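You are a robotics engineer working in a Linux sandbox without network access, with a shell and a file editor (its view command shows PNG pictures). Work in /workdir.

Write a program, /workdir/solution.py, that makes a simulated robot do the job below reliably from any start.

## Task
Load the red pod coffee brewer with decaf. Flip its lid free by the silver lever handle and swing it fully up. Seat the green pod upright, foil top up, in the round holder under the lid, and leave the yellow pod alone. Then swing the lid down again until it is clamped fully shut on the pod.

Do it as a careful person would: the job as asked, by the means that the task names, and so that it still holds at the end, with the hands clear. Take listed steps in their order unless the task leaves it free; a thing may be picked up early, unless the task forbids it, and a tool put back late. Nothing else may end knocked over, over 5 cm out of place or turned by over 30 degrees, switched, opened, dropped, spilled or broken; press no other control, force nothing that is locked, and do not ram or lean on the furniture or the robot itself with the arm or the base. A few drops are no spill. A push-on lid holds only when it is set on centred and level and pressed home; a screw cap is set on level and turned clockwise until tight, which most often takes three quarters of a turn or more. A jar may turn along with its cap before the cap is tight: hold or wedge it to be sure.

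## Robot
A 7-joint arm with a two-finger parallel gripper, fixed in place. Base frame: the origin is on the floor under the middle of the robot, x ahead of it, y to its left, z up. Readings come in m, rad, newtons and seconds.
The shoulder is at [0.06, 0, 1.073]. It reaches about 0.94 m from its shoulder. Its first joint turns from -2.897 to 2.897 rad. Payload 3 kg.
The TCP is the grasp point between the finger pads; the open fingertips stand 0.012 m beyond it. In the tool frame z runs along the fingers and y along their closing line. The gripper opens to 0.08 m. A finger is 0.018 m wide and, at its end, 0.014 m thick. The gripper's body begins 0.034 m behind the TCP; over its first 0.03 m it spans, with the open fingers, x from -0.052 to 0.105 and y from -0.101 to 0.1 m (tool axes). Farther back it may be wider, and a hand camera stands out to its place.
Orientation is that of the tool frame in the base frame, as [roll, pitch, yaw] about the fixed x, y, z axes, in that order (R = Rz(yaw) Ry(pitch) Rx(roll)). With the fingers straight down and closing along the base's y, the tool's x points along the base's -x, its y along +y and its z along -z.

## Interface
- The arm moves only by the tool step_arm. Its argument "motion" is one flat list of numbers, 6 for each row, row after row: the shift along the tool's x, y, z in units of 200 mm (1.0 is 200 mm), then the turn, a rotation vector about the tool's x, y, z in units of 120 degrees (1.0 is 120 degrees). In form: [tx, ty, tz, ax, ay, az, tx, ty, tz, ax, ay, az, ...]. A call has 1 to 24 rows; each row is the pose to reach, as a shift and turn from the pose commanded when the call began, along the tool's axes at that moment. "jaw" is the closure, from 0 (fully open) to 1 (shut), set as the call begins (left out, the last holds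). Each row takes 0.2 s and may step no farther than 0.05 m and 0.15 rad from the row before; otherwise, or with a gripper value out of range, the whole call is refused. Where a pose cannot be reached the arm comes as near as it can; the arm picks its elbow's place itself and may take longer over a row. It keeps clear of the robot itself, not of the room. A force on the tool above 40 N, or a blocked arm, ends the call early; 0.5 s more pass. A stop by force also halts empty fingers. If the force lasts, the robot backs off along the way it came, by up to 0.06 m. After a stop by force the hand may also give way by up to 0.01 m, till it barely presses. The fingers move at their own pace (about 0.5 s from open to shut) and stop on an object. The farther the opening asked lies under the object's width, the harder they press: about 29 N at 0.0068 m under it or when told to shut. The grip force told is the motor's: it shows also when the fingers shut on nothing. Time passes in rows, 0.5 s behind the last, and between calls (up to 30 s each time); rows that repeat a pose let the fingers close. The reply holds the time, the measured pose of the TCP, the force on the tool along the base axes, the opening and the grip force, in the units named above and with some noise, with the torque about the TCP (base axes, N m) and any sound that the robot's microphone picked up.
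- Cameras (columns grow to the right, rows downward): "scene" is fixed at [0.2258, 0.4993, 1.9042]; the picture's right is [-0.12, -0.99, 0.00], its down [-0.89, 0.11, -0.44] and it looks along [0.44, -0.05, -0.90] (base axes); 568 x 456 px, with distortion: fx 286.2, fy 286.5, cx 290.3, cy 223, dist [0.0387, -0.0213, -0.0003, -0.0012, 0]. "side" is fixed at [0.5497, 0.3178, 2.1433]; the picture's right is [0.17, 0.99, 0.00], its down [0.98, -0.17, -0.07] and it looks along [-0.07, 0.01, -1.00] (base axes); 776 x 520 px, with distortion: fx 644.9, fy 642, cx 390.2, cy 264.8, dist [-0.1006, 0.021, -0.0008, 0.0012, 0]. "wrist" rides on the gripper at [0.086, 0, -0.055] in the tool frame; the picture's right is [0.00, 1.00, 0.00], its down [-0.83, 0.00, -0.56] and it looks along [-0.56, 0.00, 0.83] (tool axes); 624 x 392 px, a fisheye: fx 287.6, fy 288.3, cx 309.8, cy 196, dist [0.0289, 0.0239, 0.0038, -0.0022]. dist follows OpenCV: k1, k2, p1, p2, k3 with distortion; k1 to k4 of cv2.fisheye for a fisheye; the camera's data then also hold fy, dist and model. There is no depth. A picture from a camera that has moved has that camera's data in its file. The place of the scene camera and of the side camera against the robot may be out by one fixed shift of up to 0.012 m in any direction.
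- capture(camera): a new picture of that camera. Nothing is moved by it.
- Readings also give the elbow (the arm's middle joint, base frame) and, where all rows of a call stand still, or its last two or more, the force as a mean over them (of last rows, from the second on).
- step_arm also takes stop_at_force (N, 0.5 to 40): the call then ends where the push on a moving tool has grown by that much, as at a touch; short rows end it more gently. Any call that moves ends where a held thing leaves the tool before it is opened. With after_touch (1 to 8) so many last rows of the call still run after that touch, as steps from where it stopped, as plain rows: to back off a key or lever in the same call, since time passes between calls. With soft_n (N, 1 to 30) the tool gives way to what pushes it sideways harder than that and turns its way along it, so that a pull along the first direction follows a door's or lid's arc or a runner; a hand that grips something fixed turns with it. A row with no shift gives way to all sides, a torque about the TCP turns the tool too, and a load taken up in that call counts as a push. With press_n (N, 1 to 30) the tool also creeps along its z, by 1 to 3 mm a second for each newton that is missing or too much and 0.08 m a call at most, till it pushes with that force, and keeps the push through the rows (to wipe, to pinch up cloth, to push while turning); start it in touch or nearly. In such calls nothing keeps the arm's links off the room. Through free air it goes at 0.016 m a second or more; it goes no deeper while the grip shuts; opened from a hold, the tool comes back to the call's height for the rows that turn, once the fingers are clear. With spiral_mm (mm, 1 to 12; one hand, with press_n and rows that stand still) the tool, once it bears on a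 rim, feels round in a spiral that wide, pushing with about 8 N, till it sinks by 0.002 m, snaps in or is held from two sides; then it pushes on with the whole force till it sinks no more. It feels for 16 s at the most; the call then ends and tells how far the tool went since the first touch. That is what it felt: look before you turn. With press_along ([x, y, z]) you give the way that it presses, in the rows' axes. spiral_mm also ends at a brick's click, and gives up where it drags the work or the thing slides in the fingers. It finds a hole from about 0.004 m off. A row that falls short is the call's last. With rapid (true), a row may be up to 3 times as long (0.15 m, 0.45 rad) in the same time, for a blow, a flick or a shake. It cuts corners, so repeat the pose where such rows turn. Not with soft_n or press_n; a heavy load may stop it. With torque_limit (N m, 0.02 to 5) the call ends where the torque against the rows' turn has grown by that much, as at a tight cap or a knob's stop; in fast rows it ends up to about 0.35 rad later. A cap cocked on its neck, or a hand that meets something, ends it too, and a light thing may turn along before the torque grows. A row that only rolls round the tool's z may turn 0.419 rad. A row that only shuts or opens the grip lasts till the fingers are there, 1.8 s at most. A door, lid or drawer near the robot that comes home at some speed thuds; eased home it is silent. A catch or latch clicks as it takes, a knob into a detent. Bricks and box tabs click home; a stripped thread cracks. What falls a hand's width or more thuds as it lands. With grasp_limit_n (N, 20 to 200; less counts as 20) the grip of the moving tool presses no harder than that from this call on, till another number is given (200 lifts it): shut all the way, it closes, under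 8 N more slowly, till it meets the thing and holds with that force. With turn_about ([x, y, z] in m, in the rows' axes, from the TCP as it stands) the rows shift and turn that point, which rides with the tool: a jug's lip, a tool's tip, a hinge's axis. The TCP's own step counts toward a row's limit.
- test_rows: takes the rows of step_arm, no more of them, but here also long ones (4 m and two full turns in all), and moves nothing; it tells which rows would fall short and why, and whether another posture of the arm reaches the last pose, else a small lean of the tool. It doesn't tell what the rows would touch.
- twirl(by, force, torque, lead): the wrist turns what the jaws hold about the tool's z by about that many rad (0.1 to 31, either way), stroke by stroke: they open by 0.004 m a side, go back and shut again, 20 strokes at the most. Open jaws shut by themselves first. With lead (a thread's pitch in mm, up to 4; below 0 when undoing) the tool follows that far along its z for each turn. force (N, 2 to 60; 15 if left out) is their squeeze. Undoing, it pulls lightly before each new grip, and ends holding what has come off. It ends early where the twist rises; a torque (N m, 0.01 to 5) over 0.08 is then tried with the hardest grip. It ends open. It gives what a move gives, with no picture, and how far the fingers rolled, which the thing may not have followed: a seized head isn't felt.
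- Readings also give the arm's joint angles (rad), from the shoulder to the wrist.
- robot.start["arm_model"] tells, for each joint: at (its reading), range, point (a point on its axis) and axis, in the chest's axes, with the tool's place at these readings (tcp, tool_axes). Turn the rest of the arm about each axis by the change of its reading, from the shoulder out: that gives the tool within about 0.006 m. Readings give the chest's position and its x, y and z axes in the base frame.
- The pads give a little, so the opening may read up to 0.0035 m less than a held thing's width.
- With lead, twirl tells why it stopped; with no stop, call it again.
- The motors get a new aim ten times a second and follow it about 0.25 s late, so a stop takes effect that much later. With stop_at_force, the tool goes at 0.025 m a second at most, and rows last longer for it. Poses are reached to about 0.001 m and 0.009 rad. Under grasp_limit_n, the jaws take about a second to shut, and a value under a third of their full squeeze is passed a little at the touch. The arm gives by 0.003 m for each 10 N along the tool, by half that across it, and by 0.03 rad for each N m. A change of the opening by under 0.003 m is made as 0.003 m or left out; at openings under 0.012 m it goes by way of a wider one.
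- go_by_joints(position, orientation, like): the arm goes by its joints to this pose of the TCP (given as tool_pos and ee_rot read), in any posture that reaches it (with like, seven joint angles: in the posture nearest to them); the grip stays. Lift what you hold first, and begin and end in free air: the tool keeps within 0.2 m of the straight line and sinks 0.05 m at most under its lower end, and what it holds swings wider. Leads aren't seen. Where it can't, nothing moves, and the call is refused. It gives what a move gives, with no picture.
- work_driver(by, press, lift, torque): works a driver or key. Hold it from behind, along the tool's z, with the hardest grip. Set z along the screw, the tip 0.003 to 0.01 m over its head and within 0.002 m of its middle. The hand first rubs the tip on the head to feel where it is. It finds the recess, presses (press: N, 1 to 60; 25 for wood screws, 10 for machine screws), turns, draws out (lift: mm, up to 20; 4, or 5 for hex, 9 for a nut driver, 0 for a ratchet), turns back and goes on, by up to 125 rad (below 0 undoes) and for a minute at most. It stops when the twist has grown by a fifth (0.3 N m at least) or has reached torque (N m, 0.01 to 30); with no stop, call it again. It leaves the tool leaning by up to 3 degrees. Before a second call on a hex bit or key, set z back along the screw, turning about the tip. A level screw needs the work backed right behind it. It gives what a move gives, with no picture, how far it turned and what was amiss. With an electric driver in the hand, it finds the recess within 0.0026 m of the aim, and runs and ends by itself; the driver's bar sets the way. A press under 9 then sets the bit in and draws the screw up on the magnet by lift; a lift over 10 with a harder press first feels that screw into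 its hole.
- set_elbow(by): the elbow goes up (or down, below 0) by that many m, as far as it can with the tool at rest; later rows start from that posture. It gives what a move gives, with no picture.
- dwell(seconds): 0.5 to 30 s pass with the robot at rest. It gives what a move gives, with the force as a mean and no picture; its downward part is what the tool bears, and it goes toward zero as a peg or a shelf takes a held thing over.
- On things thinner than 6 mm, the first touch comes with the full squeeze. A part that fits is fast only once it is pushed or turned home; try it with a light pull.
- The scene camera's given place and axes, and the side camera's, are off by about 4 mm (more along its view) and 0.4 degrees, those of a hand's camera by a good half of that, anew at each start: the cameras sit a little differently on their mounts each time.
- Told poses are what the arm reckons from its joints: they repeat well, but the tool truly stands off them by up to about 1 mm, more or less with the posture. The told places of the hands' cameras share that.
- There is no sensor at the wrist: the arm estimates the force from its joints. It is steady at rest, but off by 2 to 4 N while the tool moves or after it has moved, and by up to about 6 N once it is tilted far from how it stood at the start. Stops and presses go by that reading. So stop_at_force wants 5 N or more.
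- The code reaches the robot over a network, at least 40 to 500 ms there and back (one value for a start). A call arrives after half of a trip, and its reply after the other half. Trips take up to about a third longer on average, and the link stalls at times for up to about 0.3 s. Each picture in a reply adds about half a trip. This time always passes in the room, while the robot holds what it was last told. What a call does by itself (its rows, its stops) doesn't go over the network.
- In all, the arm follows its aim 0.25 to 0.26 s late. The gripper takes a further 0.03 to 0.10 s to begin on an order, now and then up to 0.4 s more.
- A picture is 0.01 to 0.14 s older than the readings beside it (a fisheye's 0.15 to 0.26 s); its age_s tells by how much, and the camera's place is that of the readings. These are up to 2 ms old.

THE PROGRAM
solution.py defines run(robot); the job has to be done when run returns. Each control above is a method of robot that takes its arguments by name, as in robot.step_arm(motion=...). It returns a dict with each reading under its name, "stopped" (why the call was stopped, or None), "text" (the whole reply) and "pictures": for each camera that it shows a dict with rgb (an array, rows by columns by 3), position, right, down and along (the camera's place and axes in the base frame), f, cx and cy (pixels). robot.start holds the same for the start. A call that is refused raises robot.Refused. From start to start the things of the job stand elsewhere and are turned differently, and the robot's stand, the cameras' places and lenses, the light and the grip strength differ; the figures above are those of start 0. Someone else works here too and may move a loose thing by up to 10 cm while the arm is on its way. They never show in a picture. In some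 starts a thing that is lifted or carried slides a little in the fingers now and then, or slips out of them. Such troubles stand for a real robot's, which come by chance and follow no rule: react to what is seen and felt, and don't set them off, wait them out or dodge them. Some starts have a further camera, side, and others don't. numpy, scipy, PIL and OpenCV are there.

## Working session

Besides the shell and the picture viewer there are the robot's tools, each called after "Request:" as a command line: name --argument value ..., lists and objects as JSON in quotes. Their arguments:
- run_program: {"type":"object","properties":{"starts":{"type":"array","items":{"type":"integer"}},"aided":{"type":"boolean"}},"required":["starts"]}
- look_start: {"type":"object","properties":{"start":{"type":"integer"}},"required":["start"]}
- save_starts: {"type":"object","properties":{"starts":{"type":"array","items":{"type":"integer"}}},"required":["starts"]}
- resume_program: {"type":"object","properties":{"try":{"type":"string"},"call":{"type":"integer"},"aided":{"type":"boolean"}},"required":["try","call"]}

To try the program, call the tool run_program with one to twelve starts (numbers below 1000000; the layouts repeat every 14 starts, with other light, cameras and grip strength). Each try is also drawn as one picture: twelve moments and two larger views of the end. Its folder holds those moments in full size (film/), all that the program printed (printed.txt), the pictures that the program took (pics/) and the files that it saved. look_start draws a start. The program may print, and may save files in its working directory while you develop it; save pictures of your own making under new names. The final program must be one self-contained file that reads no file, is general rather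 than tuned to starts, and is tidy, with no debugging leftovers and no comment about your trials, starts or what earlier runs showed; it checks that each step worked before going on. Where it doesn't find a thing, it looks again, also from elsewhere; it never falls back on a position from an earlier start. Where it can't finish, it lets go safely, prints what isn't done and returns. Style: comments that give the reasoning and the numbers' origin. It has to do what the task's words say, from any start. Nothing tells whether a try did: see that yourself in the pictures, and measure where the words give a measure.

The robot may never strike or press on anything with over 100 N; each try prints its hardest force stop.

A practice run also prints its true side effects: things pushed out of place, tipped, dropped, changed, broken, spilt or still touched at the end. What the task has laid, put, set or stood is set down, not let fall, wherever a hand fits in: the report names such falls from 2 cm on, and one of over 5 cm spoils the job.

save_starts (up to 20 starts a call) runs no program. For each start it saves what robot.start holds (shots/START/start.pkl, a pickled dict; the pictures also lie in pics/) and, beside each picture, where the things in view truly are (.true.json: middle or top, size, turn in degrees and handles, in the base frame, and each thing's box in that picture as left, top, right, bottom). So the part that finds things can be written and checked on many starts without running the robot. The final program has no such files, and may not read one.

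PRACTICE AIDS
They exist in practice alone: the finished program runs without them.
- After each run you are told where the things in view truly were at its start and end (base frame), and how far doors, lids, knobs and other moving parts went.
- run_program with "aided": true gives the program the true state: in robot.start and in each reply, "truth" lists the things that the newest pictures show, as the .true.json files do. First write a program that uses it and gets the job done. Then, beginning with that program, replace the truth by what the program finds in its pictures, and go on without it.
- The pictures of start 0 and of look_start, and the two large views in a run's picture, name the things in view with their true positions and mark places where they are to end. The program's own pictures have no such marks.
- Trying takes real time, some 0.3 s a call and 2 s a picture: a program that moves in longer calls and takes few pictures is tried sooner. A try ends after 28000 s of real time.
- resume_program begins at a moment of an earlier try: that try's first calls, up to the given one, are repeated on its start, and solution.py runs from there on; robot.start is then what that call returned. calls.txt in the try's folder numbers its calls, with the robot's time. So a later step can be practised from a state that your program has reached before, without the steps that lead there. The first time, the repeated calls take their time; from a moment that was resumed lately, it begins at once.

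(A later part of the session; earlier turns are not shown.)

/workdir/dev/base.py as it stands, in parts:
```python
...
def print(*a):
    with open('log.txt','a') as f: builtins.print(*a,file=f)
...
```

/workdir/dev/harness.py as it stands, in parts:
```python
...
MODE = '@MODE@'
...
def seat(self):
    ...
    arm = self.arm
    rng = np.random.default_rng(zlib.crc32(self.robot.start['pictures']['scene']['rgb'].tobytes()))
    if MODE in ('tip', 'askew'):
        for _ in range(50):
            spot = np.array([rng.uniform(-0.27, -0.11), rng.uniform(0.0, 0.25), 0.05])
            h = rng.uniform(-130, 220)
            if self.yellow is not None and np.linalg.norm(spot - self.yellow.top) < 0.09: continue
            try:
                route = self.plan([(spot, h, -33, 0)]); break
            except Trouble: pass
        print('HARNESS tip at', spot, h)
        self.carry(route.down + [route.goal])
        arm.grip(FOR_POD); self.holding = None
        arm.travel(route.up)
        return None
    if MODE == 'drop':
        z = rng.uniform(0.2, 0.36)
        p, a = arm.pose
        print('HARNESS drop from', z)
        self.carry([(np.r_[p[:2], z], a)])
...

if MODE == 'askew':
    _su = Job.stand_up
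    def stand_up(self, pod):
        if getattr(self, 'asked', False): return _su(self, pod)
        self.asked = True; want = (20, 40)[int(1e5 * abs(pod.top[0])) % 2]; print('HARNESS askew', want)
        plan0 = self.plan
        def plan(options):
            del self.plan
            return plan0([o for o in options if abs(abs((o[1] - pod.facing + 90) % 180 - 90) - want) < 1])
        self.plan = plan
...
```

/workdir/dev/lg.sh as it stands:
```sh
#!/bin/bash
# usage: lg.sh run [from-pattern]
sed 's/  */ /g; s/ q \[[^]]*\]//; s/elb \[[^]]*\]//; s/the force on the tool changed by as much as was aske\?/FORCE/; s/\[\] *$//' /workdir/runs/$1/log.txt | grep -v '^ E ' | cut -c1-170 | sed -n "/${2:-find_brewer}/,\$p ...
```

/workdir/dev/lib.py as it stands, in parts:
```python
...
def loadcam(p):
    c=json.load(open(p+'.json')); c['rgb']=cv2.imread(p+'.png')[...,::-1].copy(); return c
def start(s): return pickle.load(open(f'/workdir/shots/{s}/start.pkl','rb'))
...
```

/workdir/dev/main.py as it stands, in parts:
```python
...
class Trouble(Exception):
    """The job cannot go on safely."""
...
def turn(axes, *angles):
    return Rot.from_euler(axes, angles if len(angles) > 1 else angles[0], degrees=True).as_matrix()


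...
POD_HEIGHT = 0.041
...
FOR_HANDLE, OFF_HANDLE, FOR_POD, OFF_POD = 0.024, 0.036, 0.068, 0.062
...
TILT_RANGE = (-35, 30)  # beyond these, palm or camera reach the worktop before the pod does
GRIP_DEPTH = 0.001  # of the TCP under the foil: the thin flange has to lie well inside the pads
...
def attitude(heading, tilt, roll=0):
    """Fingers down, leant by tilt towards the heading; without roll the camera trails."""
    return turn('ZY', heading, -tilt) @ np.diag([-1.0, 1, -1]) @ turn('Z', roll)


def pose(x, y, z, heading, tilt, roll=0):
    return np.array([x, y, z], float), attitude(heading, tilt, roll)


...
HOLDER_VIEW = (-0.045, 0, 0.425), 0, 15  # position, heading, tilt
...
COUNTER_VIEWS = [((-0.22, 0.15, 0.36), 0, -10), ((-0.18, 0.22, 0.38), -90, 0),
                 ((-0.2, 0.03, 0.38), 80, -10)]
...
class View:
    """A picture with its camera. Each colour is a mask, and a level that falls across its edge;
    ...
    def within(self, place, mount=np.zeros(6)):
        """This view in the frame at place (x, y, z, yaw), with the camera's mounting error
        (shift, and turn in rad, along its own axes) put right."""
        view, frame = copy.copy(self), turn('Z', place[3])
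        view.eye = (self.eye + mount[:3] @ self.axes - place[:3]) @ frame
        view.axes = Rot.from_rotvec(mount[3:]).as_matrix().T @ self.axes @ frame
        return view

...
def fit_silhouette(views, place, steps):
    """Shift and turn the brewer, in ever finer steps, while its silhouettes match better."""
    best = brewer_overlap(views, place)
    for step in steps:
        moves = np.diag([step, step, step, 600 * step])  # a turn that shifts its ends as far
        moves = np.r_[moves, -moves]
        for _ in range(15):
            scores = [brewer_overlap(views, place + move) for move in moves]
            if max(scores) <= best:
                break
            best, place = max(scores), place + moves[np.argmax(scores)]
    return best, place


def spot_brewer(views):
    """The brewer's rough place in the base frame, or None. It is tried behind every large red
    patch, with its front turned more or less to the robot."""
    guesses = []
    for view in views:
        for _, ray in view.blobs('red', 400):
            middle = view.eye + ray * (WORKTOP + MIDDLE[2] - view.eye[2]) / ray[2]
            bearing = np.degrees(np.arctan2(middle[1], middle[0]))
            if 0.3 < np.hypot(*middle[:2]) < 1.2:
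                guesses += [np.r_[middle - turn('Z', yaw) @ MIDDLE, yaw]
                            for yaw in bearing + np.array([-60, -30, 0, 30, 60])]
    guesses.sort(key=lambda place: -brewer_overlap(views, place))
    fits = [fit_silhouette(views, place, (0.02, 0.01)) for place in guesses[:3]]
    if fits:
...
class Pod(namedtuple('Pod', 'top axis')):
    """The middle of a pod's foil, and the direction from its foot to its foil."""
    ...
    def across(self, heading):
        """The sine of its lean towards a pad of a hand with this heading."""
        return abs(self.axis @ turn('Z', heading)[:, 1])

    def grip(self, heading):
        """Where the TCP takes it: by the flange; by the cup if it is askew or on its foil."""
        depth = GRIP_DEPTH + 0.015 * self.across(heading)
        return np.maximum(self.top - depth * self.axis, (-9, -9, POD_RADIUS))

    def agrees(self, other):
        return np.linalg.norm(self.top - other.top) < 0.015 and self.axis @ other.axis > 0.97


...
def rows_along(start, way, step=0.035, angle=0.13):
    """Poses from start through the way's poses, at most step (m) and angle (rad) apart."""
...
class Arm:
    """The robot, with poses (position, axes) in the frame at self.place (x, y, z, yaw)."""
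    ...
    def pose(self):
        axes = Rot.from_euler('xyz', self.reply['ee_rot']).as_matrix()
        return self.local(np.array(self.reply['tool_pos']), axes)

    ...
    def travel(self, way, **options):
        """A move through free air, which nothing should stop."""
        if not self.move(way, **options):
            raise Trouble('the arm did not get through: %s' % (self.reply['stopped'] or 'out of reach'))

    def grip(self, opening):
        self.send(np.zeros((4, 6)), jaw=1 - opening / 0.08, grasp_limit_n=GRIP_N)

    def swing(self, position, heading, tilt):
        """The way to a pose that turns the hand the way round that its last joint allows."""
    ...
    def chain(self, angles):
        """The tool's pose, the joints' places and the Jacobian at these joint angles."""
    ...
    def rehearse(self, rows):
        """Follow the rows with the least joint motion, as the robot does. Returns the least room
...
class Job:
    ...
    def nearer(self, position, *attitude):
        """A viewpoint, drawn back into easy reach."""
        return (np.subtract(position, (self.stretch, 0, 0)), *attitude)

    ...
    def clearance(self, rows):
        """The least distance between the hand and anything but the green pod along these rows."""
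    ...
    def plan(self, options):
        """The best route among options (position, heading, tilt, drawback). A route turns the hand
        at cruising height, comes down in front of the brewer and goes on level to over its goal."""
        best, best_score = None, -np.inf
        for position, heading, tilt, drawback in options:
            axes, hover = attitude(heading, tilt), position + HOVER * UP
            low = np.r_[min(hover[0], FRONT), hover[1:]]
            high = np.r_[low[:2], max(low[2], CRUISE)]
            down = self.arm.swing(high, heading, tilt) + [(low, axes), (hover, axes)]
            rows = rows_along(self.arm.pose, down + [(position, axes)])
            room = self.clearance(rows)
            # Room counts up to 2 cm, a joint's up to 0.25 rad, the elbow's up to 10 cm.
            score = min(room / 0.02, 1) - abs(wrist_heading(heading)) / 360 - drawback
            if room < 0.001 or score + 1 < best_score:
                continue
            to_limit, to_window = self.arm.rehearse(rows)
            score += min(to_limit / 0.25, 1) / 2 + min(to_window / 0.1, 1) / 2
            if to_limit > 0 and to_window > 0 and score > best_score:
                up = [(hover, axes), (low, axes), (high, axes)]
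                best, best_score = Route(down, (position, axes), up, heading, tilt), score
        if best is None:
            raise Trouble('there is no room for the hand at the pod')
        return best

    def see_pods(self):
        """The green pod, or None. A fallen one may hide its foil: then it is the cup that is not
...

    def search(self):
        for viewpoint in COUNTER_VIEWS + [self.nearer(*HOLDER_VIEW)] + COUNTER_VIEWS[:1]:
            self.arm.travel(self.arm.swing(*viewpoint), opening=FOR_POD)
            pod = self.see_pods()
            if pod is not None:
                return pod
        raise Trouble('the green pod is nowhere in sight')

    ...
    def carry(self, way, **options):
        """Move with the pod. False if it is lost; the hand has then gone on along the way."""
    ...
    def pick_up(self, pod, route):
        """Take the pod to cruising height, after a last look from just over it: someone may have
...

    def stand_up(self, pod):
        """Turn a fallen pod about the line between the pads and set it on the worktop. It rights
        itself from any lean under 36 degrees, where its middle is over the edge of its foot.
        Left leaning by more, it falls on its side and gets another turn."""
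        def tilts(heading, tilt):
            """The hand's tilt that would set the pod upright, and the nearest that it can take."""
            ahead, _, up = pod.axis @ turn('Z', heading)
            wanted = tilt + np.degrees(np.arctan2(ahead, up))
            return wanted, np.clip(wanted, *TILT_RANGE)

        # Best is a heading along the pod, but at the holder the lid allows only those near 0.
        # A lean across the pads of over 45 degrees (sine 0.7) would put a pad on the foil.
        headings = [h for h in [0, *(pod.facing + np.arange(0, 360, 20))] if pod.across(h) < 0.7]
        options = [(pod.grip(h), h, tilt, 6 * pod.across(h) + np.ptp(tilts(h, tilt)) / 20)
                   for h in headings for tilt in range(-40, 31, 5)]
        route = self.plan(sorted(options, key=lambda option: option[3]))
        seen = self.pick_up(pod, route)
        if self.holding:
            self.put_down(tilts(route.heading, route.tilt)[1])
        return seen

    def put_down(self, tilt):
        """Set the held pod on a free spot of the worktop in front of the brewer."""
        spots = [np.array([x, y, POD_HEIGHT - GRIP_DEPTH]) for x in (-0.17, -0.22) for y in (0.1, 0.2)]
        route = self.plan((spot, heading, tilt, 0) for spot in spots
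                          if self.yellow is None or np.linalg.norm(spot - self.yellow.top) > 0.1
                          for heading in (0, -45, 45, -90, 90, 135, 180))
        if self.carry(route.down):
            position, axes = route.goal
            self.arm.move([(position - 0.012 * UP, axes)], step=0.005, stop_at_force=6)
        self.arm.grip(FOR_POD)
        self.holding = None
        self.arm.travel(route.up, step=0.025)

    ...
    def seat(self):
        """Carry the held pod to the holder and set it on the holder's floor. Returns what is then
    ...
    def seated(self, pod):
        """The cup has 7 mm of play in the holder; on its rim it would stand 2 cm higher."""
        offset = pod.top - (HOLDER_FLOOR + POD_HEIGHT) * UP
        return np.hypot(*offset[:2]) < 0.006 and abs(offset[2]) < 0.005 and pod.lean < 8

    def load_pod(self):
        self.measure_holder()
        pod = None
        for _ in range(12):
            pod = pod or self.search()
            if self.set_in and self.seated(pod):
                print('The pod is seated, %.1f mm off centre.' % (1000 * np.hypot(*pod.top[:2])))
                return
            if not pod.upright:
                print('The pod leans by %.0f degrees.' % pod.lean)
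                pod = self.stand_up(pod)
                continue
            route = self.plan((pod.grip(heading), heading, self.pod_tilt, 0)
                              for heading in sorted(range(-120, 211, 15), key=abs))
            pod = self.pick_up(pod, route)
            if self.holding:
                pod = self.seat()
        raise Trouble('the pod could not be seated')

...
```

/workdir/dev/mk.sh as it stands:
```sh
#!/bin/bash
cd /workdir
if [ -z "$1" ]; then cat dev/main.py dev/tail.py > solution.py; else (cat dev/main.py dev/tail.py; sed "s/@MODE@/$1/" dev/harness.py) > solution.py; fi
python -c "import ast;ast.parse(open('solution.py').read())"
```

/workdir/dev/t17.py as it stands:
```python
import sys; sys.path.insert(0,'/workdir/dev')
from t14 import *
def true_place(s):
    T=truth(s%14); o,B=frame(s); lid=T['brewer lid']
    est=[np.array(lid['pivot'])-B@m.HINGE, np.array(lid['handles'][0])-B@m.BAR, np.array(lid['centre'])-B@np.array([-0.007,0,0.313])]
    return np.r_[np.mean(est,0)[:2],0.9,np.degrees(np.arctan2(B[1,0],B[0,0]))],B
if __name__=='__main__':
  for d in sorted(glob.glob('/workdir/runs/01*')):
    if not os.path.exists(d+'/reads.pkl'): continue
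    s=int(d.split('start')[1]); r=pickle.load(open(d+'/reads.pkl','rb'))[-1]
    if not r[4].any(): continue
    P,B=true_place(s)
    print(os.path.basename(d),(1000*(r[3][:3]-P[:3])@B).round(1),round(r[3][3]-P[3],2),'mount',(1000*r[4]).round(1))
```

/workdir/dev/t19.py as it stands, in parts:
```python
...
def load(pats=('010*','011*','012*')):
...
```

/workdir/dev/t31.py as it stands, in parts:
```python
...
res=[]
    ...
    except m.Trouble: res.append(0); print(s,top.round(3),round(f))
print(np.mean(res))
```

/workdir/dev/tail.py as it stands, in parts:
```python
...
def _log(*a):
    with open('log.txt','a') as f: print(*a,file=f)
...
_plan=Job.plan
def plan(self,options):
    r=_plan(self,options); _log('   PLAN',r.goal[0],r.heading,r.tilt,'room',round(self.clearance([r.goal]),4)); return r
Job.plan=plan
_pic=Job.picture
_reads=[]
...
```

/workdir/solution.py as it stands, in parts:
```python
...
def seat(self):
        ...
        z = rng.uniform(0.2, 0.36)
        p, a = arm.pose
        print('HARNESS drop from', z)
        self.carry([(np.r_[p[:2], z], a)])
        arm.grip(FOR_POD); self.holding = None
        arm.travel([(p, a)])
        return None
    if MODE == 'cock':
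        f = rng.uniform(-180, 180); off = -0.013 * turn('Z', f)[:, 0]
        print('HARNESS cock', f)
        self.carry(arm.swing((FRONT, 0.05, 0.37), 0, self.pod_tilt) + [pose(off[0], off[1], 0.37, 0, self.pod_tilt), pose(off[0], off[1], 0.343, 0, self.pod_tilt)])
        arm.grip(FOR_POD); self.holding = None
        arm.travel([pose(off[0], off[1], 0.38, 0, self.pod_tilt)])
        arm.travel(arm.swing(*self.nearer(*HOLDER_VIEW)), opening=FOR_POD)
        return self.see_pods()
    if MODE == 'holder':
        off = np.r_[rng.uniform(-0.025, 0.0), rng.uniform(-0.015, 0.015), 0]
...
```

```bash
cd /workdir; cat > dev/t33.py <<'EOF'
import sys; sys.path.insert(0,'/workdir/dev')
from t21 import *
import pickle
s=8; st=start(s); j=m.Job(types.SimpleNamespace(start=st))
r=pickle.load(open('/workdir/runs/022_start8/reads.pkl','rb'))[-1]
j.arm.place=r[3]; j.mount=r[4]
j.arm.reply=dict(st,**r[2],**{'joint angles':np.array([1.63,0.31,-1.23,1.3,0.38,1.48,-0.32])})
v=m.View(loadcam('/workdir/runs/022_start8/pics/054_wrist')).within(r[3],r[4])
j.look=lambda: v
j.yellow=m.Pod(np.array([-0.236,0.294,0.041]),m.UP)
pod=j.see_pods(); print(pod,pod.lean,pod.facing)
for h in [0,21,1,-19,41]:
    for tilt in range(5,31,5):
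        position=pod.grip(h); axes=m.attitude(h,tilt); hover=position+m.HOVER*m.UP
        low=np.r_[min(hover[0],m.FRONT),hover[1:]]; high=np.r_[low[:2],max(low[2],m.CRUISE)]
        down=j.arm.swing(high,h,tilt)+[(low,axes),(hover,axes)]
        rows=m.rows_along(j.arm.pose,down+[(position,axes)])
        print(h,tilt,round(j.clearance(rows),4),round(j.clearance([(position,axes)]),4),np.round(j.arm.rehearse(rows),3))
class Done(Exception): pass
def pick(pod,route): raise Done(route.heading,route.tilt)
j.pick_up=pick
try: j.stand_up(pod)
except Done as e: print(e)
EOF
python dev/t33.py; cat runs/022_start8/calls.txt | tail -5
```

```text
Pod(top=array([-0.0121, -0.0069,  0.324 ]), axis=array([-0.5046, -0.1977,  0.8404])) 32.82035832823396 -158.60239948173836
0 5 0.0033 0.0079 [-1 -1]
0 10 0.0073 0.0073 [-1 -1]
0 15 0.0067 0.0067 [-1 -1]
0 20 0.0063 0.0063 [-1 -1]
0 25 0.006 0.006 [-1 -1]
0 30 0.0058 0.0058 [-1 -1]
21 5 -0.0049 -0.0049 [-1 -1]
21 10 -0.0049 -0.0049 [-1 -1]
21 15 -0.0029 -0.0029 [-1 -1]
21 20 0.0005 0.0005 [ 0.133 -0.034]
21 25 0.0041 0.0041 [-1 -1]
21 30 0.0078 0.0078 [-1 -1]
1 5 0.0029 0.008 [-1 -1]
1 10 0.0074 0.0074 [-1 -1]
1 15 0.0069 0.0069 [-1 -1]
1 20 0.0064 0.0064 [-1 -1]
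1 25 0.0061 0.0061 [-1 -1]
1 30 0.0059 0.0059 [-1 -1]
-19 5 -0.0034 0.0046 [-1 -1]
-19 10 0.0018 0.0033 [-1 -1]
-19 15 0.0028 0.0028 [-1 -1]
-19 20 0.0035 0.0035 [-1 -1]
-19 25 0.0037 0.0037 [-1 -1]
-19 30 0.0038 0.0038 [-1 -1]
41 5 -0.0178 -0.0178 [-1 -1]
41 10 -0.0153 -0.0153 [-0.252  0.024]
41 15 -0.0127 -0.0127 [-0.105  0.005]
41 20 -0.0099 -0.0099 [ 0.014 -0.008]
41 25 -0.007 -0.007 [-1 -1]
41 30 -0.0041 -0.0041 [-1 -1]
36 84.5 s step_arm
37 86.3 s step_arm
38 87.9 s step_arm
39 89.6 s step_arm
40 89.9 s captureTraceback (most recent call last):
  File "/workdir/dev/t33.py", line 22, in <module>
    try: j.stand_up(pod)
         ~~~~~~~~~~^^^^^
  File "/workdir/dev/main.py", line 847, in stand_up
    route = self.plan(sorted(options, key=lambda option: option[3]))
  File "/workdir/dev/main.py", line 752, in plan
    raise Trouble('there is no room for the hand at the pod')
main.Trouble: there is no room for the hand at the pod
```

```bash
cd /workdir; cat > dev/t34.py <<'EOF'
exec(open('/workdir/dev/t33.py').read().split('for h in')[0])
h,tilt=0,20
position=pod.grip(h); axes=m.attitude(h,tilt); hover=position+m.HOVER*m.UP
low=np.r_[min(hover[0],m.FRONT),hover[1:]]; high=np.r_[low[:2],max(low[2],m.CRUISE)]
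down=j.arm.swing(high,h,tilt)+[(low,axes),(hover,axes)]
rows=m.rows_along(j.arm.pose,down+[(position,axes)])
ang=np.array(j.arm.reply['joint angles'])
print(j.arm.chain(ang)[0], j.arm.pose[0])
for p,a in rows:
    for _ in range(3):
        pos,ax,pts,J=j.arm.chain(ang); e=np.r_[p-pos,Rot.from_matrix(a@ax.T).as_rotvec()]; ang=ang+J.T@np.linalg.solve(J@J.T+1e-4*np.eye(6),e)
    print(p.round(3),np.linalg.norm(e).round(4),ang.round(2),np.linalg.svd(J)[1][-1].round(3),pts[3].round(2))
EOF
python dev/t34.py; grep -v '^ *E ' runs/022_start8/log.txt | grep 't=' | sed 's/F \[[^]]*\]//; s/  */ /g' | cut -c1-150
```

```text
Pod(top=array([-0.0121, -0.0069,  0.324 ]), axis=array([-0.5046, -0.1977,  0.8404])) 32.82035832823396 -158.60239948173836
[-0.0445  0.0015  0.4243] [-0.0449  0.0002  0.4246]
[-0.076 -0.001  0.415] 0.0065 [ 2.02  0.   -1.39  1.52  0.05  1.34 -0.16] 0.028 [-0.59  0.08  0.49]
[-0.107 -0.003  0.405] 0.0085 [ 2.24 -0.62 -1.16  1.66 -0.65  1.43  0.27] 0.122 [-0.62 -0.08  0.45]
[-0.139 -0.005  0.395] 0.0001 [ 2.08 -0.69 -1.02  1.81 -0.68  1.4   0.31] 0.146 [-0.65 -0.1   0.44]
[-0.17  -0.006  0.386] 0.0001 [ 1.97 -0.78 -0.92  1.95 -0.72  1.38  0.34] 0.169 [-0.68 -0.12  0.43]
[-0.17  -0.006  0.386] 0.0 [ 1.97 -0.78 -0.92  1.95 -0.72  1.38  0.34] 0.169 [-0.68 -0.12  0.43]
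[-0.138 -0.006  0.386] 0.0 [ 2.06 -0.71 -1.02  1.86 -0.7   1.35  0.32] 0.151 [-0.66 -0.1   0.44]
[-0.106 -0.006  0.386] 0.0 [ 2.17 -0.64 -1.14  1.76 -0.67  1.33  0.28] 0.131 [-0.63 -0.09  0.45]
[-0.074 -0.006  0.386] 0.0001 [ 2.31 -0.58 -1.29  1.65 -0.64  1.32  0.25] 0.111 [-0.6  -0.07  0.45]
[-0.042 -0.006  0.386] 0.0001 [ 2.5  -0.55 -1.47  1.53 -0.62  1.32  0.22] 0.097 [-0.57 -0.06  0.45]
[-0.01  -0.006  0.386] 0.0001 [ 2.71 -0.57 -1.64  1.39 -0.64  1.35  0.2 ] 0.091 [-0.54 -0.05  0.44]
[-0.01  -0.006  0.353] 0.0 [ 2.65 -0.57 -1.63  1.49 -0.65  1.27  0.22] 0.1 [-0.54 -0.06  0.44]
[-0.01  -0.006  0.321] 0.0 [ 2.62 -0.59 -1.63  1.58 -0.67  1.19  0.24] 0.108 [-0.55 -0.07  0.43]
find_brewer/<module> t=3.1 p [0.3664 0.2481 1.3799] w 0.0802 q [ 1.26 -0.42 -0.4 1.65 -0.16 1.88 0.85] elb [ 0.07 -0.06 1.39] []
find_brewer/<module> t=5.5 p [0.3659 0.2481 1.3796] w 0.0802 q [ 1.39 -0.64 -0.41 1.87 -0.33 1.61 0.29] elb [ 0.07 -0.13 1.37] []
measure_brewer/find_brewer t=8.8 p [-0.0602 -0.0002 0.4501] w 0.0802 q [ 1.31 0.26 -0.85 1.14 0.26 1.66 -0.3 ] elb [-0.52 0.12 0.46] []
measure_brewer/find_brewer t=12.4 p [-0.0698 0.0194 0.4404] w 0.0802 q [ 1.29 0.1 -0.67 1.33 0.1 1.53 -1.43] elb [-0.56 0.11 0.48] []
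measure_brewer/find_brewer t=18.4 p [-0.0697 -0.0193 0.4398] w 0.0802 q [ 1.45 0.19 -0.99 1.28 0.23 1.56 1.23] elb [-0.54 0.12 0.48] []
measure_brewer/find_brewer t=21.0 p [-0.1196 -0.0007 0.4099] w 0.0802 q [ 1.48 -0.54 -0.72 2.15 -0.4 0.64 1.64] elb [-0.72 0. 0.48] []
swing_lid/open_lid t=23.6 p [-0.1196 -0.0001 0.3357] w 0.0236 q [ 1.41 -0.48 -0.73 2.31 -0.46 0.44 1.74] elb [-0.72 -0.02 0.48] []
swing_lid/open_lid t=26.7 p [-0.0868 0.0004 0.3027] w 0.0236 q [ 1.49 -0.34 -0.83 2.29 -0.38 0.32 1.69] elb [-0.67 -0. 0.49] []
grip/swing_lid t=28.9 p [-0.0867 0.0004 0.3029] w 0.0118 q [ 1.49 -0.34 -0.83 2.29 -0.38 0.32 1.69] elb [-0.67 -0. 0.49] []
swing_lid/open_lid t=37.3 p [-0.021 0.0002 0.4601] w 0.0118 q [ 1.7 -0.19 -0.98 1.82 -0.1 0.54 1.5 ] elb [-0.63 0.03 0.49] []
swing_lid/open_lid t=41.4 p [0.0477 0.0003 0.4866] w 0.0118 q [ 1.63 0.23 -1.1 1.49 0.55 0.63 1.15] elb [-0.55 0.11 0.47] []
swing_lid/open_lid t=43.5 p [0.0576 0.0001 0.4877] w 0.0118 q [ 1.57 0.28 -1.06 1.44 0.6 0.66 1.12] elb [-0.53 0.12 0.47] stopped in row 6: the force 
grip/let_go_of_handle t=46.3 p [0.0576 0.0001 0.4877] w 0.0236 q [ 1.57 0.28 -1.06 1.44 0.6 0.65 1.13] elb [-0.53 0.12 0.47] []
let_go_of_handle/swing_lid t=47.6 p [ 0.0516 -0.0016 0.4932] w 0.0236 q [ 1.59 0.25 -1.08 1.46 0.58 0.65 1.13] elb [-0.54 0.12 0.47] []
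let_go_of_handle/swing_lid t=49.4 p [0.0163 0.0005 0.5166] w 0.0357 q [ 1.79 0.06 -1.17 1.55 0.29 0.63 1.28] elb [-0.58 0.09 0.49] []
lid_angle/open_lid t=51.6 p [-0.1201 -0.0013 0.5004] w 0.0357 q [ 1.81 -0.2 -1.02 1.42 -0.16 1.48 1.54] elb [-0.62 0.03 0.49] []
measure_holder/load_pod t=56.2 p [-0.045 0.0016 0.4246] w 0.0676 q [ 1.48 0.22 -0.98 1.31 0.24 1.45 -0.26] elb [-0.54 0.1 0.47] []
search/load_pod t=59.2 p [-0.2202 0.1495 0.361 ] w 0.0676 q [ 1.77 -0.26 -0.72 1.75 -0.12 1.75 0.28] elb [-0.64 0.03 0.49] []
pick_up/load_pod t=64.0 p [-0.1934 0.2173 0.1046] w 0.0676 q [ 1.66 -0.19 -0.58 2.53 -0.62 0.52 1.04] elb [-0.63 0.06 0.49] []
pick_up/load_pod t=68.2 p [-0.1925 0.2177 0.0404] w 0.0676 q [ 1.62 -0.02 -0.58 2.56 -0.65 0.32 1.1 ] elb [-0.6 0.1 0.49] []
grip/pick_up t=71.0 p [-0.1924 0.2176 0.0404] w 0.046 q [ 1.62 -0.02 -0.58 2.56 -0.65 0.32 1.1 ] elb [-0.6 0.1 0.49] []
carry/pick_up t=72.8 p [-0.1929 0.2159 0.1044] w 0.046 q [ 1.68 -0.2 -0.61 2.52 -0.64 0.52 1.05] elb [-0.63 0.06 0.5 ] []
carry/pick_up t=74.1 p [-0.1922 0.2166 0.1054] w 0.046 q [ 1.68 -0.19 -0.61 2.52 -0.63 0.53 1.05] elb [-0.63 0.06 0.5 ] []
carry/pick_up t=77.5 p [-0.1944 0.2171 0.3599] w 0.0456 q [ 1.7 -0.44 -0.45 2.08 -0.48 1.2 0.85] elb [-0.69 0.01 0.49] []
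carry/seat t=80.1 p [-0.1694 0.0496 0.3695] w 0.0456 q [ 1.72 -0.6 -0.76 2.07 -0.51 1.17 0.31] elb [-0.71 -0.06 0.47] []
carry/seat t=82.9 p [0.0111 0.0045 0.3705] w 0.0456 q [ 1.59 0.4 -1.18 1.4 0.5 1.22 -0.37] elb [-0.51 0.14 0.45] []
carry/seat t=84.5 p [0.012 0.0053 0.3431] w 0.0456 q [ 1.61 0.39 -1.18 1.48 0.5 1.15 -0.38] elb [-0.52 0.14 0.45] []
grip/seat t=86.3 p [0.0119 0.0052 0.3431] w 0.0676 q [ 1.61 0.39 -1.18 1.48 0.5 1.15 -0.38] elb [-0.52 0.14 0.45] []
seat/load_pod t=87.9 p [0.0122 0.0051 0.3804] w 0.0676 q [ 1.57 0.41 -1.18 1.36 0.52 1.25 -0.37] elb [-0.51 0.14 0.45] []
seat/load_pod t=89.6 p [-0.0449 0.0002 0.4246] w 0.0676 q [ 1.63 0.31 -1.23 1.3 0.38 1.48 -0.32] elb [-0.53 0.12 0.46] []
```

```bash
cd /workdir; cat > dev/t35.py <<'EOF'
import sys; sys.path.insert(0,'/workdir/dev')
from t21 import *
import re, glob, os
segs=[]
arms={}
for d in sorted(glob.glob('/workdir/runs/0*_start*')):
    s=int(d.split('start')[-1])
    if s>33 or not os.path.exists(d+'/log.txt'): continue
    L=[l for l in open(d+'/log.txt') if ' t=' in l and ' q [' in l]
    if s not in arms: arms[s]=m.Arm(types.SimpleNamespace(start=start(s)))
    q=lambda l: np.array(re.search(r' q \[([^]]*)\]',l).group(1).split(),float)
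    for a,b in zip(L,L[1:]):
        if b.startswith('carry/') or b.startswith('lid_angle') :
            if np.abs(q(a)-q(b)).max()>0.3: segs.append((s,q(a),q(b),b.split()[0]))
print(len(segs))
def follow(arm,q0,q1,damp,its,step=0.035,W=np.ones(7),pull=0):
    rows=m.rows_along(arm.chain(q0)[:2],[arm.chain(q1)[:2]],step)
    ang=q0.copy(); worst=0
    for p,a in rows:
        for i in range(its):
            pos,ax,pts,J=arm.chain(ang); e=np.r_[p-pos,Rot.from_matrix(a@ax.T).as_rotvec()]
            JW=J*W
            ang=ang+JW.T@np.linalg.solve(JW@J.T+damp*np.eye(6),e)
        worst=max(worst,np.linalg.norm(e))
    return ang,worst
import random; random.seed(0); random.shuffle(segs); segs=[s for s in segs if s[3].startswith('carry')][:120]
for damp,its in [(1e-4,3),(1e-4,6),(1e-3,6),(3e-3,8),(1e-2,12)]:
    E=[];Wr=[]
    for s,q0,q1,_ in segs:
        a,w=follow(arms[s],q0,q1,damp,its); E.append(np.abs(a-q1).max()); Wr.append(w)
    print(damp,its,np.percentile(E,[50,90,99,100]).round(3),np.percentile(Wr,[50,90,99,100]).round(4))
EOF
python dev/t35.py
```

```text
464
0.0001 3 [0.013 0.033 0.061 0.066] [0.     0.0001 0.0004 0.0004]
0.0001 6 [0.013 0.033 0.061 0.066] [0. 0. 0. 0.]
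0.001 6 [0.013 0.033 0.06  0.066] [0. 0. 0. 0.]
0.003 8 [0.013 0.034 0.059 0.066] [0. 0. 0. 0.]
0.01 12 [0.012 0.035 0.061 0.066] [0.     0.     0.0002 0.0004]
```

```bash
cd /workdir; cat > dev/t36.py <<'EOF'
exec(open('/workdir/dev/t33.py').read().split('for h in')[0])
h,tilt=0,20
position=pod.grip(h); axes=m.attitude(h,tilt); hover=position+m.HOVER*m.UP
low=np.r_[min(hover[0],m.FRONT),hover[1:]]; high=np.r_[low[:2],max(low[2],m.CRUISE)]
down=j.arm.swing(high,h,tilt)+[(low,axes),(hover,axes)]
for step,damp,its in [(0.035,1e-4,3),(0.035,1e-4,8),(0.035,1e-3,8),(0.035,1e-2,12),(0.005,1e-4,4)]:
    rows=m.rows_along(j.arm.pose,down+[(position,axes)],step)
    ang=np.array(j.arm.reply['joint angles']); out=[];W=[];lim=[]
    for p,a in rows:
        for _ in range(its):
            pos,ax,pts,J=j.arm.chain(ang); e=np.r_[p-pos,Rot.from_matrix(a@ax.T).as_rotvec()]; ang=ang+J.T@np.linalg.solve(J@J.T+damp*np.eye(6),e)
        if abs(p[0]+0.17)<1e-6: mid=ang
        out.append(np.linalg.norm(e)); W.append(pts[3:,1].min())
    print(step,damp,its,'err',max(out).round(4),'mid',mid.round(2),'end',ang.round(2),'ymin',min(W).round(3))
EOF
python dev/t36.py
```

```text
Pod(top=array([-0.0121, -0.0069,  0.324 ]), axis=array([-0.5046, -0.1977,  0.8404])) 32.82035832823396 -158.60239948173836
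0.035 0.0001 3 err 0.0085 mid [ 1.97 -0.78 -0.92  1.95 -0.72  1.38  0.34] end [ 2.62 -0.59 -1.63  1.58 -0.67  1.19  0.24] ymin -0.116
0.035 0.0001 8 err 0.0 mid [ 1.97 -0.78 -0.92  1.95 -0.71  1.38  0.34] end [ 2.62 -0.58 -1.63  1.58 -0.66  1.19  0.24] ymin -0.115
0.035 0.001 8 err 0.0002 mid [ 1.76 -0.62 -0.85  1.97 -0.53  1.27  0.22] end [ 2.7  -0.35 -1.87  1.61 -0.37  1.09  0.08] ymin -0.07
0.035 0.01 12 err 0.014 mid [ 1.69 -0.58 -0.82  1.97 -0.47  1.25  0.18] end [ 1.71  0.34 -1.25  1.6   0.46  1.11 -0.39] ymin -0.055
0.005 0.0001 4 err 0.0008 mid [ 1.7  -0.59 -0.82  1.97 -0.48  1.25  0.19] end [ 2.71 -0.34 -1.89  1.61 -0.35  1.08  0.08] ymin -0.056
```

```bash
cd /workdir; cat > dev/t37.py <<'EOF'
exec(open('/workdir/dev/t35.py').read().split('import random')[0])
for s,q0,q1,who in segs:
    if q0[1]*q1[1]>0.02: continue
    R=[follow(arms[s],q0,q1,d,i,0.025 if who.startswith('carry') else 0.035) for d,i in [(1e-4,3),(1e-3,8),(1e-2,12)]]
    E=[np.abs(a-q1).max() for a,w in R]
    if np.ptp(E)>0.02 or max(w for a,w in R)>0.002: print(s,who,q0[:4],q1[:4],np.round(E,2),np.round([w for a,w in R],4))
EOF
python dev/t37.py; cat runs/*/log.txt | grep -o ' q \[[^]]*\]' | tr -d 'q[]' | awk '{if($1>m1)m1=$1; if($1<n1)n1=$1; if($3>m3)m3=$3; if($3<n3)n3=$3} END{print n1,m1,n3,m3}'
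```

```text
464
16 carry/grasp [ 2.19  0.19 -0.57  2.4 ] [ 2.26  0.02 -0.69  2.39] [0.05 0.04 0.02] [0. 0. 0.]
16 carry/grasp [ 2.26  0.02 -0.69  2.39] [ 2.08 -0.37 -0.59  2.75] [0.01 0.01 0.03] [0. 0. 0.]
16 carry/seat [ 2.11 -0.66 -0.69  2.13] [ 2.26  0.2  -1.18  1.56] [0.15 0.1  0.04] [0.002  0.     0.0012]
19 carry/grasp [-0.57  0.17  0.83  2.24] [-0.55 -0.2   0.89  2.57] [0.01 0.03 0.06] [0.0001 0.     0.0003]
0 carry/grasp [0.08 0.13 0.74 2.24] [ 0.06 -0.19  0.77  2.54] [0.03 0.04 0.05] [0. 0. 0.]
0 carry/pick_up [0.09 0.13 0.73 2.24] [ 0.07 -0.19  0.76  2.54] [0.03 0.04 0.05] [0. 0. 0.]
13 carry/put_down [1.45 0.44 0.6  1.  ] [ 1.13 -0.49  0.24  2.24] [0.03 0.03 0.01] [0.0001 0.     0.    ]
8 lid_angle/open_lid [ 1.79  0.06 -1.17  1.55] [ 1.82 -0.2  -1.02  1.42] [0.03 0.   0.03] [0.0008 0.     0.0012]
8 carry/put_down [ 1.49 -0.6  -0.39  2.22] [ 1.4   0.46 -0.67  1.  ] [0.04 0.03 0.01] [0.0001 0.     0.0002]
8 carry/seat [ 1.61 -0.55 -0.69  2.07] [ 1.56  0.3  -1.09  1.45] [0.08 0.06 0.01] [0.0006 0.     0.0003]
0 carry/pick_up [0.06 0.16 0.79 2.17] [ 0.02 -0.2   0.82  2.5 ] [0.03 0.03 0.05] [0. 0. 0.]
11 carry/pick_up [ 1.31  0.02 -0.42  2.58] [ 1.23 -0.15 -0.4   2.56] [0.03 0.02 0.  ] [0.0001 0.     0.0001]
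0 carry/pick_up [0.09 0.41 0.84 1.89] [-0.05 -0.17  0.9   2.44] [0.05 0.04 0.01] [0.0001 0.     0.    ]
2 carry/pick_up [0.96 0.17 0.57 2.41] [0.88 0.   0.69 2.38] [0.02 0.02 0.  ] [0. 0. 0.]
6 carry/pick_up [0.14 0.18 0.77 2.2 ] [ 0.14 -0.21  0.81  2.56] [0.02 0.03 0.05] [0.     0.     0.0001]
8 lid_angle/open_lid [ 1.79  0.06 -1.17  1.55] [ 1.81 -0.2  -1.02  1.42] [0.04 0.01 0.02] [0.0007 0.     0.0011]
8 carry/seat [ 1.72 -0.6  -0.76  2.07] [ 1.59  0.4  -1.18  1.4 ] [0.03 0.01 0.  ] [0.0225 0.0001 0.0103]
-0.64 2.75 -1.83 0.9
```

```bash
cd /workdir; sed -i 's/for step,damp,its in \[.*\]:/for step,damp,its in [(0.035,d,i) for d in (2e-3,4e-3,1e-2,2e-2) for i in (4,6,8,12,20)]:/' dev/t36.py; python dev/t36.py;  cat runs/*/log.txt | grep -o ' q \[[^]]*\]' | tr -d 'q[]' | awk 'BEGIN{n=9}{if($4<n)n=$4} END{print n}'; python - <<'EOF'
import pickle
print(pickle.load(open('/workdir/shots/0/start.pkl','rb'))['arm_model']['range'])
EOF
```

```text
Pod(top=array([-0.0121, -0.0069,  0.324 ]), axis=array([-0.5046, -0.1977,  0.8404])) 32.82035832823396 -158.60239948173836
0.035 0.002 4 err 0.0108 mid [ 1.72 -0.6  -0.83  1.97 -0.49  1.26  0.2 ] end [ 2.71 -0.34 -1.89  1.61 -0.35  1.08  0.07] ymin -0.06
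0.035 0.002 6 err 0.0029 mid [ 1.72 -0.6  -0.83  1.97 -0.5   1.26  0.2 ] end [ 2.71 -0.34 -1.88  1.61 -0.35  1.08  0.08] ymin -0.061
0.035 0.002 8 err 0.0007 mid [ 1.72 -0.6  -0.83  1.97 -0.5   1.26  0.2 ] end [ 2.71 -0.34 -1.88  1.61 -0.36  1.08  0.08] ymin -0.061
0.035 0.002 12 err 0.0001 mid [ 1.72 -0.6  -0.83  1.97 -0.5   1.26  0.2 ] end [ 2.71 -0.34 -1.88  1.61 -0.36  1.08  0.08] ymin -0.061
0.035 0.002 20 err 0.0 mid [ 1.72 -0.6  -0.83  1.97 -0.5   1.26  0.2 ] end [ 2.71 -0.34 -1.88  1.61 -0.36  1.08  0.08] ymin -0.061
0.035 0.004 4 err 0.0192 mid [ 1.71 -0.59 -0.82  1.97 -0.49  1.25  0.19] end [ 2.71 -0.34 -1.89  1.61 -0.35  1.08  0.07] ymin -0.058
0.035 0.004 6 err 0.0131 mid [ 1.71 -0.59 -0.82  1.97 -0.49  1.25  0.19] end [ 2.71 -0.34 -1.89  1.61 -0.35  1.08  0.08] ymin -0.058
0.035 0.004 8 err 0.0105 mid [ 1.71 -0.59 -0.82  1.97 -0.48  1.25  0.19] end [ 2.71 -0.34 -1.89  1.61 -0.35  1.08  0.08] ymin -0.058
0.035 0.004 12 err 0.003 mid [ 1.71 -0.59 -0.82  1.97 -0.48  1.25  0.19] end [ 2.71 -0.34 -1.89  1.61 -0.35  1.08  0.08] ymin -0.058
0.035 0.004 20 err 0.0001 mid [ 1.71 -0.59 -0.82  1.97 -0.48  1.25  0.19] end [ 2.71 -0.34 -1.89  1.61 -0.35  1.08  0.08] ymin -0.057
0.035 0.01 4 err 0.0448 mid [ 1.69 -0.58 -0.82  1.97 -0.48  1.25  0.18] end [ 1.73  0.31 -1.25  1.62  0.43  1.1  -0.38] ymin -0.055
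0.035 0.01 6 err 0.0399 mid [ 1.69 -0.58 -0.82  1.97 -0.47  1.25  0.18] end [ 1.7   0.34 -1.24  1.6   0.45  1.11 -0.39] ymin -0.055
0.035 0.01 8 err 0.0199 mid [ 1.69 -0.58 -0.82  1.97 -0.47  1.25  0.18] end [ 1.71  0.34 -1.25  1.6   0.46  1.11 -0.39] ymin -0.055
0.035 0.01 12 err 0.014 mid [ 1.69 -0.58 -0.82  1.97 -0.47  1.25  0.18] end [ 1.71  0.34 -1.25  1.6   0.46  1.11 -0.39] ymin -0.055
0.035 0.01 20 err 0.0089 mid [ 1.69 -0.58 -0.82  1.97 -0.47  1.25  0.18] end [ 1.71  0.34 -1.25  1.6   0.46  1.11 -0.39] ymin -0.055
0.035 0.02 4 err 0.0579 mid [ 1.68 -0.57 -0.81  1.97 -0.46  1.24  0.17] end [ 1.77  0.27 -1.27  1.66  0.38  1.07 -0.35] ymin -0.052
0.035 0.02 6 err 0.0402 mid [ 1.68 -0.58 -0.81  1.97 -0.47  1.24  0.18] end [ 1.7   0.32 -1.23  1.61  0.44  1.1  -0.38] ymin -0.053
0.035 0.02 8 err 0.0326 mid [ 1.68 -0.58 -0.81  1.97 -0.47  1.24  0.18] end [ 1.7   0.33 -1.23  1.6   0.44  1.11 -0.39] ymin -0.053
0.035 0.02 12 err 0.0149 mid [ 1.68 -0.58 -0.81  1.97 -0.47  1.24  0.18] end [ 1.7   0.33 -1.24  1.6   0.45  1.11 -0.39] ymin -0.053
0.035 0.02 20 err 0.0119 mid [ 1.68 -0.58 -0.81  1.97 -0.47  1.24  0.18] end [ 1.7   0.33 -1.24  1.6   0.45  1.11 -0.39] ymin -0.053
0.37
[[-2.86234, 2.86234], [-1.72788, 1.72788], [-2.86234, 2.86234], [0.10472, 3.03687], [-2.86234, 2.86234], [-0.57596, 3.12414], [-3.64774, 2.07694]]
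```

```bash
cd /workdir; cp dev/main.py dev/main_v3.py; python - <<'EOF'
p='dev/main.py'; s=open(p).read()
def rep(a,b):
    global s
    assert s.count(a)==1,(s.count(a),a); s=s.replace(a,b)
rep('''            for _ in range(3):
                position, axes, points, jacobian = self.chain(angles)
                error = np.r_[p - position, Rot.from_matrix(a @ axes.T).as_rotvec()]
                angles = angles + jacobian.T @ np.linalg.solve(
                    jacobian @ jacobian.T + 1e-4 * np.eye(6), error)
''','''            for _ in range(12):
                position, axes, points, jacobian = self.chain(angles)
                error = np.r_[p - position, Rot.from_matrix(a @ axes.T).as_rotvec()]
                if np.linalg.norm(error) < 0.0005:
                    break
                # The damping keeps the steps small where joints 1 and 3 come into line.
                angles = angles + jacobian.T @ np.linalg.solve(
                    jacobian @ jacobian.T + 0.002 * np.eye(6), error)
''')
rep('''    def agrees(self, other):
''','''    def righting(self, heading, tilt):
        """For a hand that takes it with this heading and tilt: the tilt that would set it upright,
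        and the nearest to that which the hand can take."""
        ahead, _, up = self.axis @ turn('Z', heading)
        wanted = tilt + np.degrees(np.arctan2(ahead, up))
        return wanted, np.clip(wanted, *TILT_RANGE)

    def agrees(self, other):
''')
rep('''        """The best route among options (position, heading, tilt, drawback). A route turns the hand
        at cruising height, comes down in front of the brewer and goes on level to over its goal."""
''','''        """The best route among options (position, heading, tilt, drawback), or None. A route turns
        the hand at cruising height, comes down in front of the brewer and goes on level from there
        to over its goal."""
''')
rep('''        if best is None:
            raise Trouble('there is no room for the hand at the pod')
        return best
''','''        return best

    def grasps(self, pod):
        """The options for taking a pod. A fallen one is to be turned about the line between the
        pads and set down: it rights itself from any lean under 36 degrees, where its middle is
        over the edge of its foot. Left leaning by more, it falls over and gets another turn."""
        if pod.upright:
            return [(pod.grip(h), h, self.pod_tilt, 0)
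                    for h in sorted(range(-120, 211, 15), key=abs)]
        # Best is a heading along the pod, but at the holder the lid allows only those near 0.
        # A lean across the pads of over 45 degrees (sine 0.7) would put a pad on the foil.
        headings = [h for h in [0, *(pod.facing + np.arange(0, 360, 20))] if pod.across(h) < 0.7]
        options = [(pod.grip(h), h, tilt, 6 * pod.across(h) + np.ptp(pod.righting(h, tilt)) / 20)
                   for h in headings for tilt in range(-40, 31, 5)]
        return sorted(options, key=lambda option: option[3])
''')
rep('''    def search(self):
        for viewpoint in COUNTER_VIEWS + [self.nearer(*HOLDER_VIEW)] + COUNTER_VIEWS[:1]:
            self.arm.travel(self.arm.swing(*viewpoint), opening=FOR_POD)
''','''    def search(self, first):
        """Go once round the viewpoints, from this one on, until the green pod shows."""
        viewpoints = COUNTER_VIEWS + [self.nearer(*HOLDER_VIEW)]
        for k in range(first, first + len(viewpoints) + 1):
            self.arm.travel(self.arm.swing(*viewpoints[k % len(viewpoints)]), opening=FOR_POD)
''')
a=s.index('    def stand_up(self, pod):'); b=s.index('    def put_down(self, tilt):')
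s=s[:a]+s[b:]
rep('''        spots = [np.array([x, y, POD_HEIGHT - GRIP_DEPTH]) for x in (-0.17, -0.22) for y in (0.1, 0.2)]
''','''        spots = [np.array([x, y, POD_HEIGHT - GRIP_DEPTH])
                 for x in (-0.17, -0.22) for y in (0.1, 0.2)]
''')
rep('''        if self.carry(route.down):
            position, axes = route.goal
''','''        if route is None:
            raise Trouble('there is no room to set the pod down')
        if self.carry(route.down):
            position, axes = route.goal
''')
a=s.index('        pod = None\n        for _ in range(12):'); b=s.index("        raise Trouble('the pod could not be seated')")
s=s[:a]+'''        pod, viewpoint = None, 0
        for _ in range(12):
            pod = pod or self.search(viewpoint)
            if self.set_in and self.seated(pod):
                print('The pod is seated, %.1f mm off centre.' % (1000 * np.hypot(*pod.top[:2])))
                return
            route = self.plan(self.grasps(pod))
            if route is None:
                print('There is no room for the hand where the pod seems to be.')
                pod, viewpoint = None, viewpoint + 1
                continue
            seen = self.pick_up(pod, route)
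            if self.holding and pod.upright:
                seen = self.seat()
            elif self.holding:
                print('The pod leant by %.0f degrees; it is stood up first.' % pod.lean)
                self.put_down(pod.righting(route.heading, route.tilt)[1])
            pod = seen
'''+s[b:]
open(p,'w').write(s)

p='dev/harness.py'; s=open(p).read()
a=s.index("if MODE == 'askew':\n    _su")
s=s[:a]+'''if MODE == 'askew':
    _gr = Job.grasps
    def grasps(self, pod):
        options = _gr(self, pod)
        if pod.upright or getattr(self, 'asked', False): return options
        self.asked = True; want = (20, 40)[int(1e5 * abs(pod.top[0])) % 2]; print('HARNESS askew', want)
        return [o for o in options if abs(abs((o[1] - pod.facing + 90) % 180 - 90) - want) < 1]
    Job.grasps = grasps
'''
rep('''            try:
                route = self.plan([(spot, h, -33, 0)]); break
            except Trouble: pass
''','''            route = self.plan([(spot, h, -33, 0)])
            if route: break
''')
open(p,'w').write(s)
p='dev/tail.py'; s=open(p).read()
rep("r=_plan(self,options); _log(","r=_plan(self,options)\n    if r is None: _log('   PLAN none'); return r\n    _log(")
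open(p,'w').write(s)
p='dev/t31.py'; s=open(p).read()
a=s.index("    def pick(pod,route)"); b=s.index("print(np.mean(res))")
s=s[:a]+'''    r=j.plan(j.grasps(m.Pod(top,ax))); res.append(r is not None)
    if r is None: print(s,top.round(3),round(f))
'''+s[b:]
open(p,'w').write(s)
EOF
awk 'length>100{print FILENAME":"FNR": "length}' dev/main.py; time python dev/t31.py 1 40; python dev/t31.py 1 24 cock; dev/mk.sh cock
```

```text
dev/main.py:277: 101
dev/main.py:463: 101
dev/main.py:481: 104
0 [0.009 0.138 0.024] 32
0.975
1.0
real	0m33.526s
user	0m33.635s
sys	0m0.068s
```

Request:
run_program --starts '[8]' --aided true

```text
start 8: the program ran to its end; ended at 219 s after 93 calls; force stops 0; side effects: none; picture: runs/023_start8/film.png
truly, at the start (base frame, m): brewer lid middle [0.59, 0.413, 1.213], turned to -0.0 degrees (shut 0.0, open 95.0); decaf pod middle [0.305, 0.436, 0.92], turned 4.0 degrees; brewer pod holder top [0.595, 0.418, 1.179], turned -45.0 degrees
truly, at the end (base frame, m): brewer lid middle [0.59, 0.413, 1.213], turned to -0.0 degrees (shut 0.0, open 95.0); decaf pod middle [0.595, 0.419, 1.201], turned 36.0 degrees; brewer pod holder top [0.595, 0.418, 1.179], turned -45.0 degrees; large cup button middle [0.709, 0.49, 1.214], slid to -0.0 (shut 0.0, open 0.004); small cup button middle [0.667, 0.532, 1.214], slid to -0.0 (shut 0.0, open 0.004); back window middle [0.603, 0.04, 1.315], slid to 0.0 (shut 0.0, open 0.36); pod coffee brewer middle [0.66, 0.483, 1.055], turned -45.0 degrees
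truly, parts that move: brewer lid turns from 0 (shut) to 95 (open) degrees: -0 at the start, -0 to 95 on the way, -0 at the end; back window slides from 0 (shut) to 360 (open) mm: 0 at the start, 0 to 0 on the way, 0 at the end; small cup button slides from 0 (shut) to 4 (open) mm: -0 at the start, -0 to -0 on the way, -0 at the end; large cup button slides from 0 (shut) to 4 (open) mm: -0 at the start, -0 to -0 on the way, -0 at the end; corner drawer slides from 0 (shut) to 368 (open) mm: 0 at the start, 0 to 0 on the way, 0 at the end
The lid is up, at 94.4 degrees.
HARNESS cock -18.714536663773202
The pod leant by 41 degrees; it is stood up first.
The pod has slid by 5 mm in the fingers.
The pod is seated, 0.8 mm off centre.
The lid is shut, at 0.1 degrees.
The brewer is loaded with the decaf pod and shut.
```

```bash
cd /workdir; dev/lg.sh 023_start8 'grip/seat' | head -70; sed -i "s/f = rng.uniform(-180, 180); off/f = -157.67; off/" solution.py
```

```text
sed: -e expression #1, char 14: unterminated 's' command
```

Request:
run_program --starts '[8]' --aided true

```text
start 8: the program ran to its end; ended at 155 s after 69 calls; force stops 0; side effects: none; picture: runs/024_start8/film.png
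truly, at the start (base frame, m): brewer lid middle [0.59, 0.413, 1.213], turned to -0.0 degrees (shut 0.0, open 95.0); decaf pod middle [0.305, 0.436, 0.92], turned 4.0 degrees; brewer pod holder top [0.595, 0.418, 1.179], turned -45.0 degrees
truly, at the end (base frame, m): brewer lid middle [0.59, 0.413, 1.213], turned to -0.0 degrees (shut 0.0, open 95.0); decaf pod middle [0.595, 0.419, 1.201], turned 29.0 degrees; brewer pod holder top [0.595, 0.418, 1.179], turned -45.0 degrees; small cup button middle [0.667, 0.532, 1.214], slid to -0.0 (shut 0.0, open 0.004); large cup button middle [0.709, 0.49, 1.214], slid to -0.0 (shut 0.0, open 0.004); back window middle [0.603, 0.04, 1.315], slid to 0.0 (shut 0.0, open 0.36); pod coffee brewer middle [0.66, 0.484, 1.055], turned -45.0 degrees
truly, parts that move: brewer lid turns from 0 (shut) to 95 (open) degrees: -0 at the start, -0 to 95 on the way, -0 at the end; back window slides from 0 (shut) to 360 (open) mm: 0 at the start, 0 to 0 on the way, 0 at the end; small cup button slides from 0 (shut) to 4 (open) mm: -0 at the start, -0 to -0 on the way, -0 at the end; large cup button slides from 0 (shut) to 4 (open) mm: -0 at the start, -0 to -0 on the way, -0 at the end
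The lid is up, at 95.1 degrees.
HARNESS cock -157.67
The pod is seated, 0.9 mm off centre.
The lid is shut, at -0.3 degrees.
The brewer is loaded with the decaf pod and shut.
```

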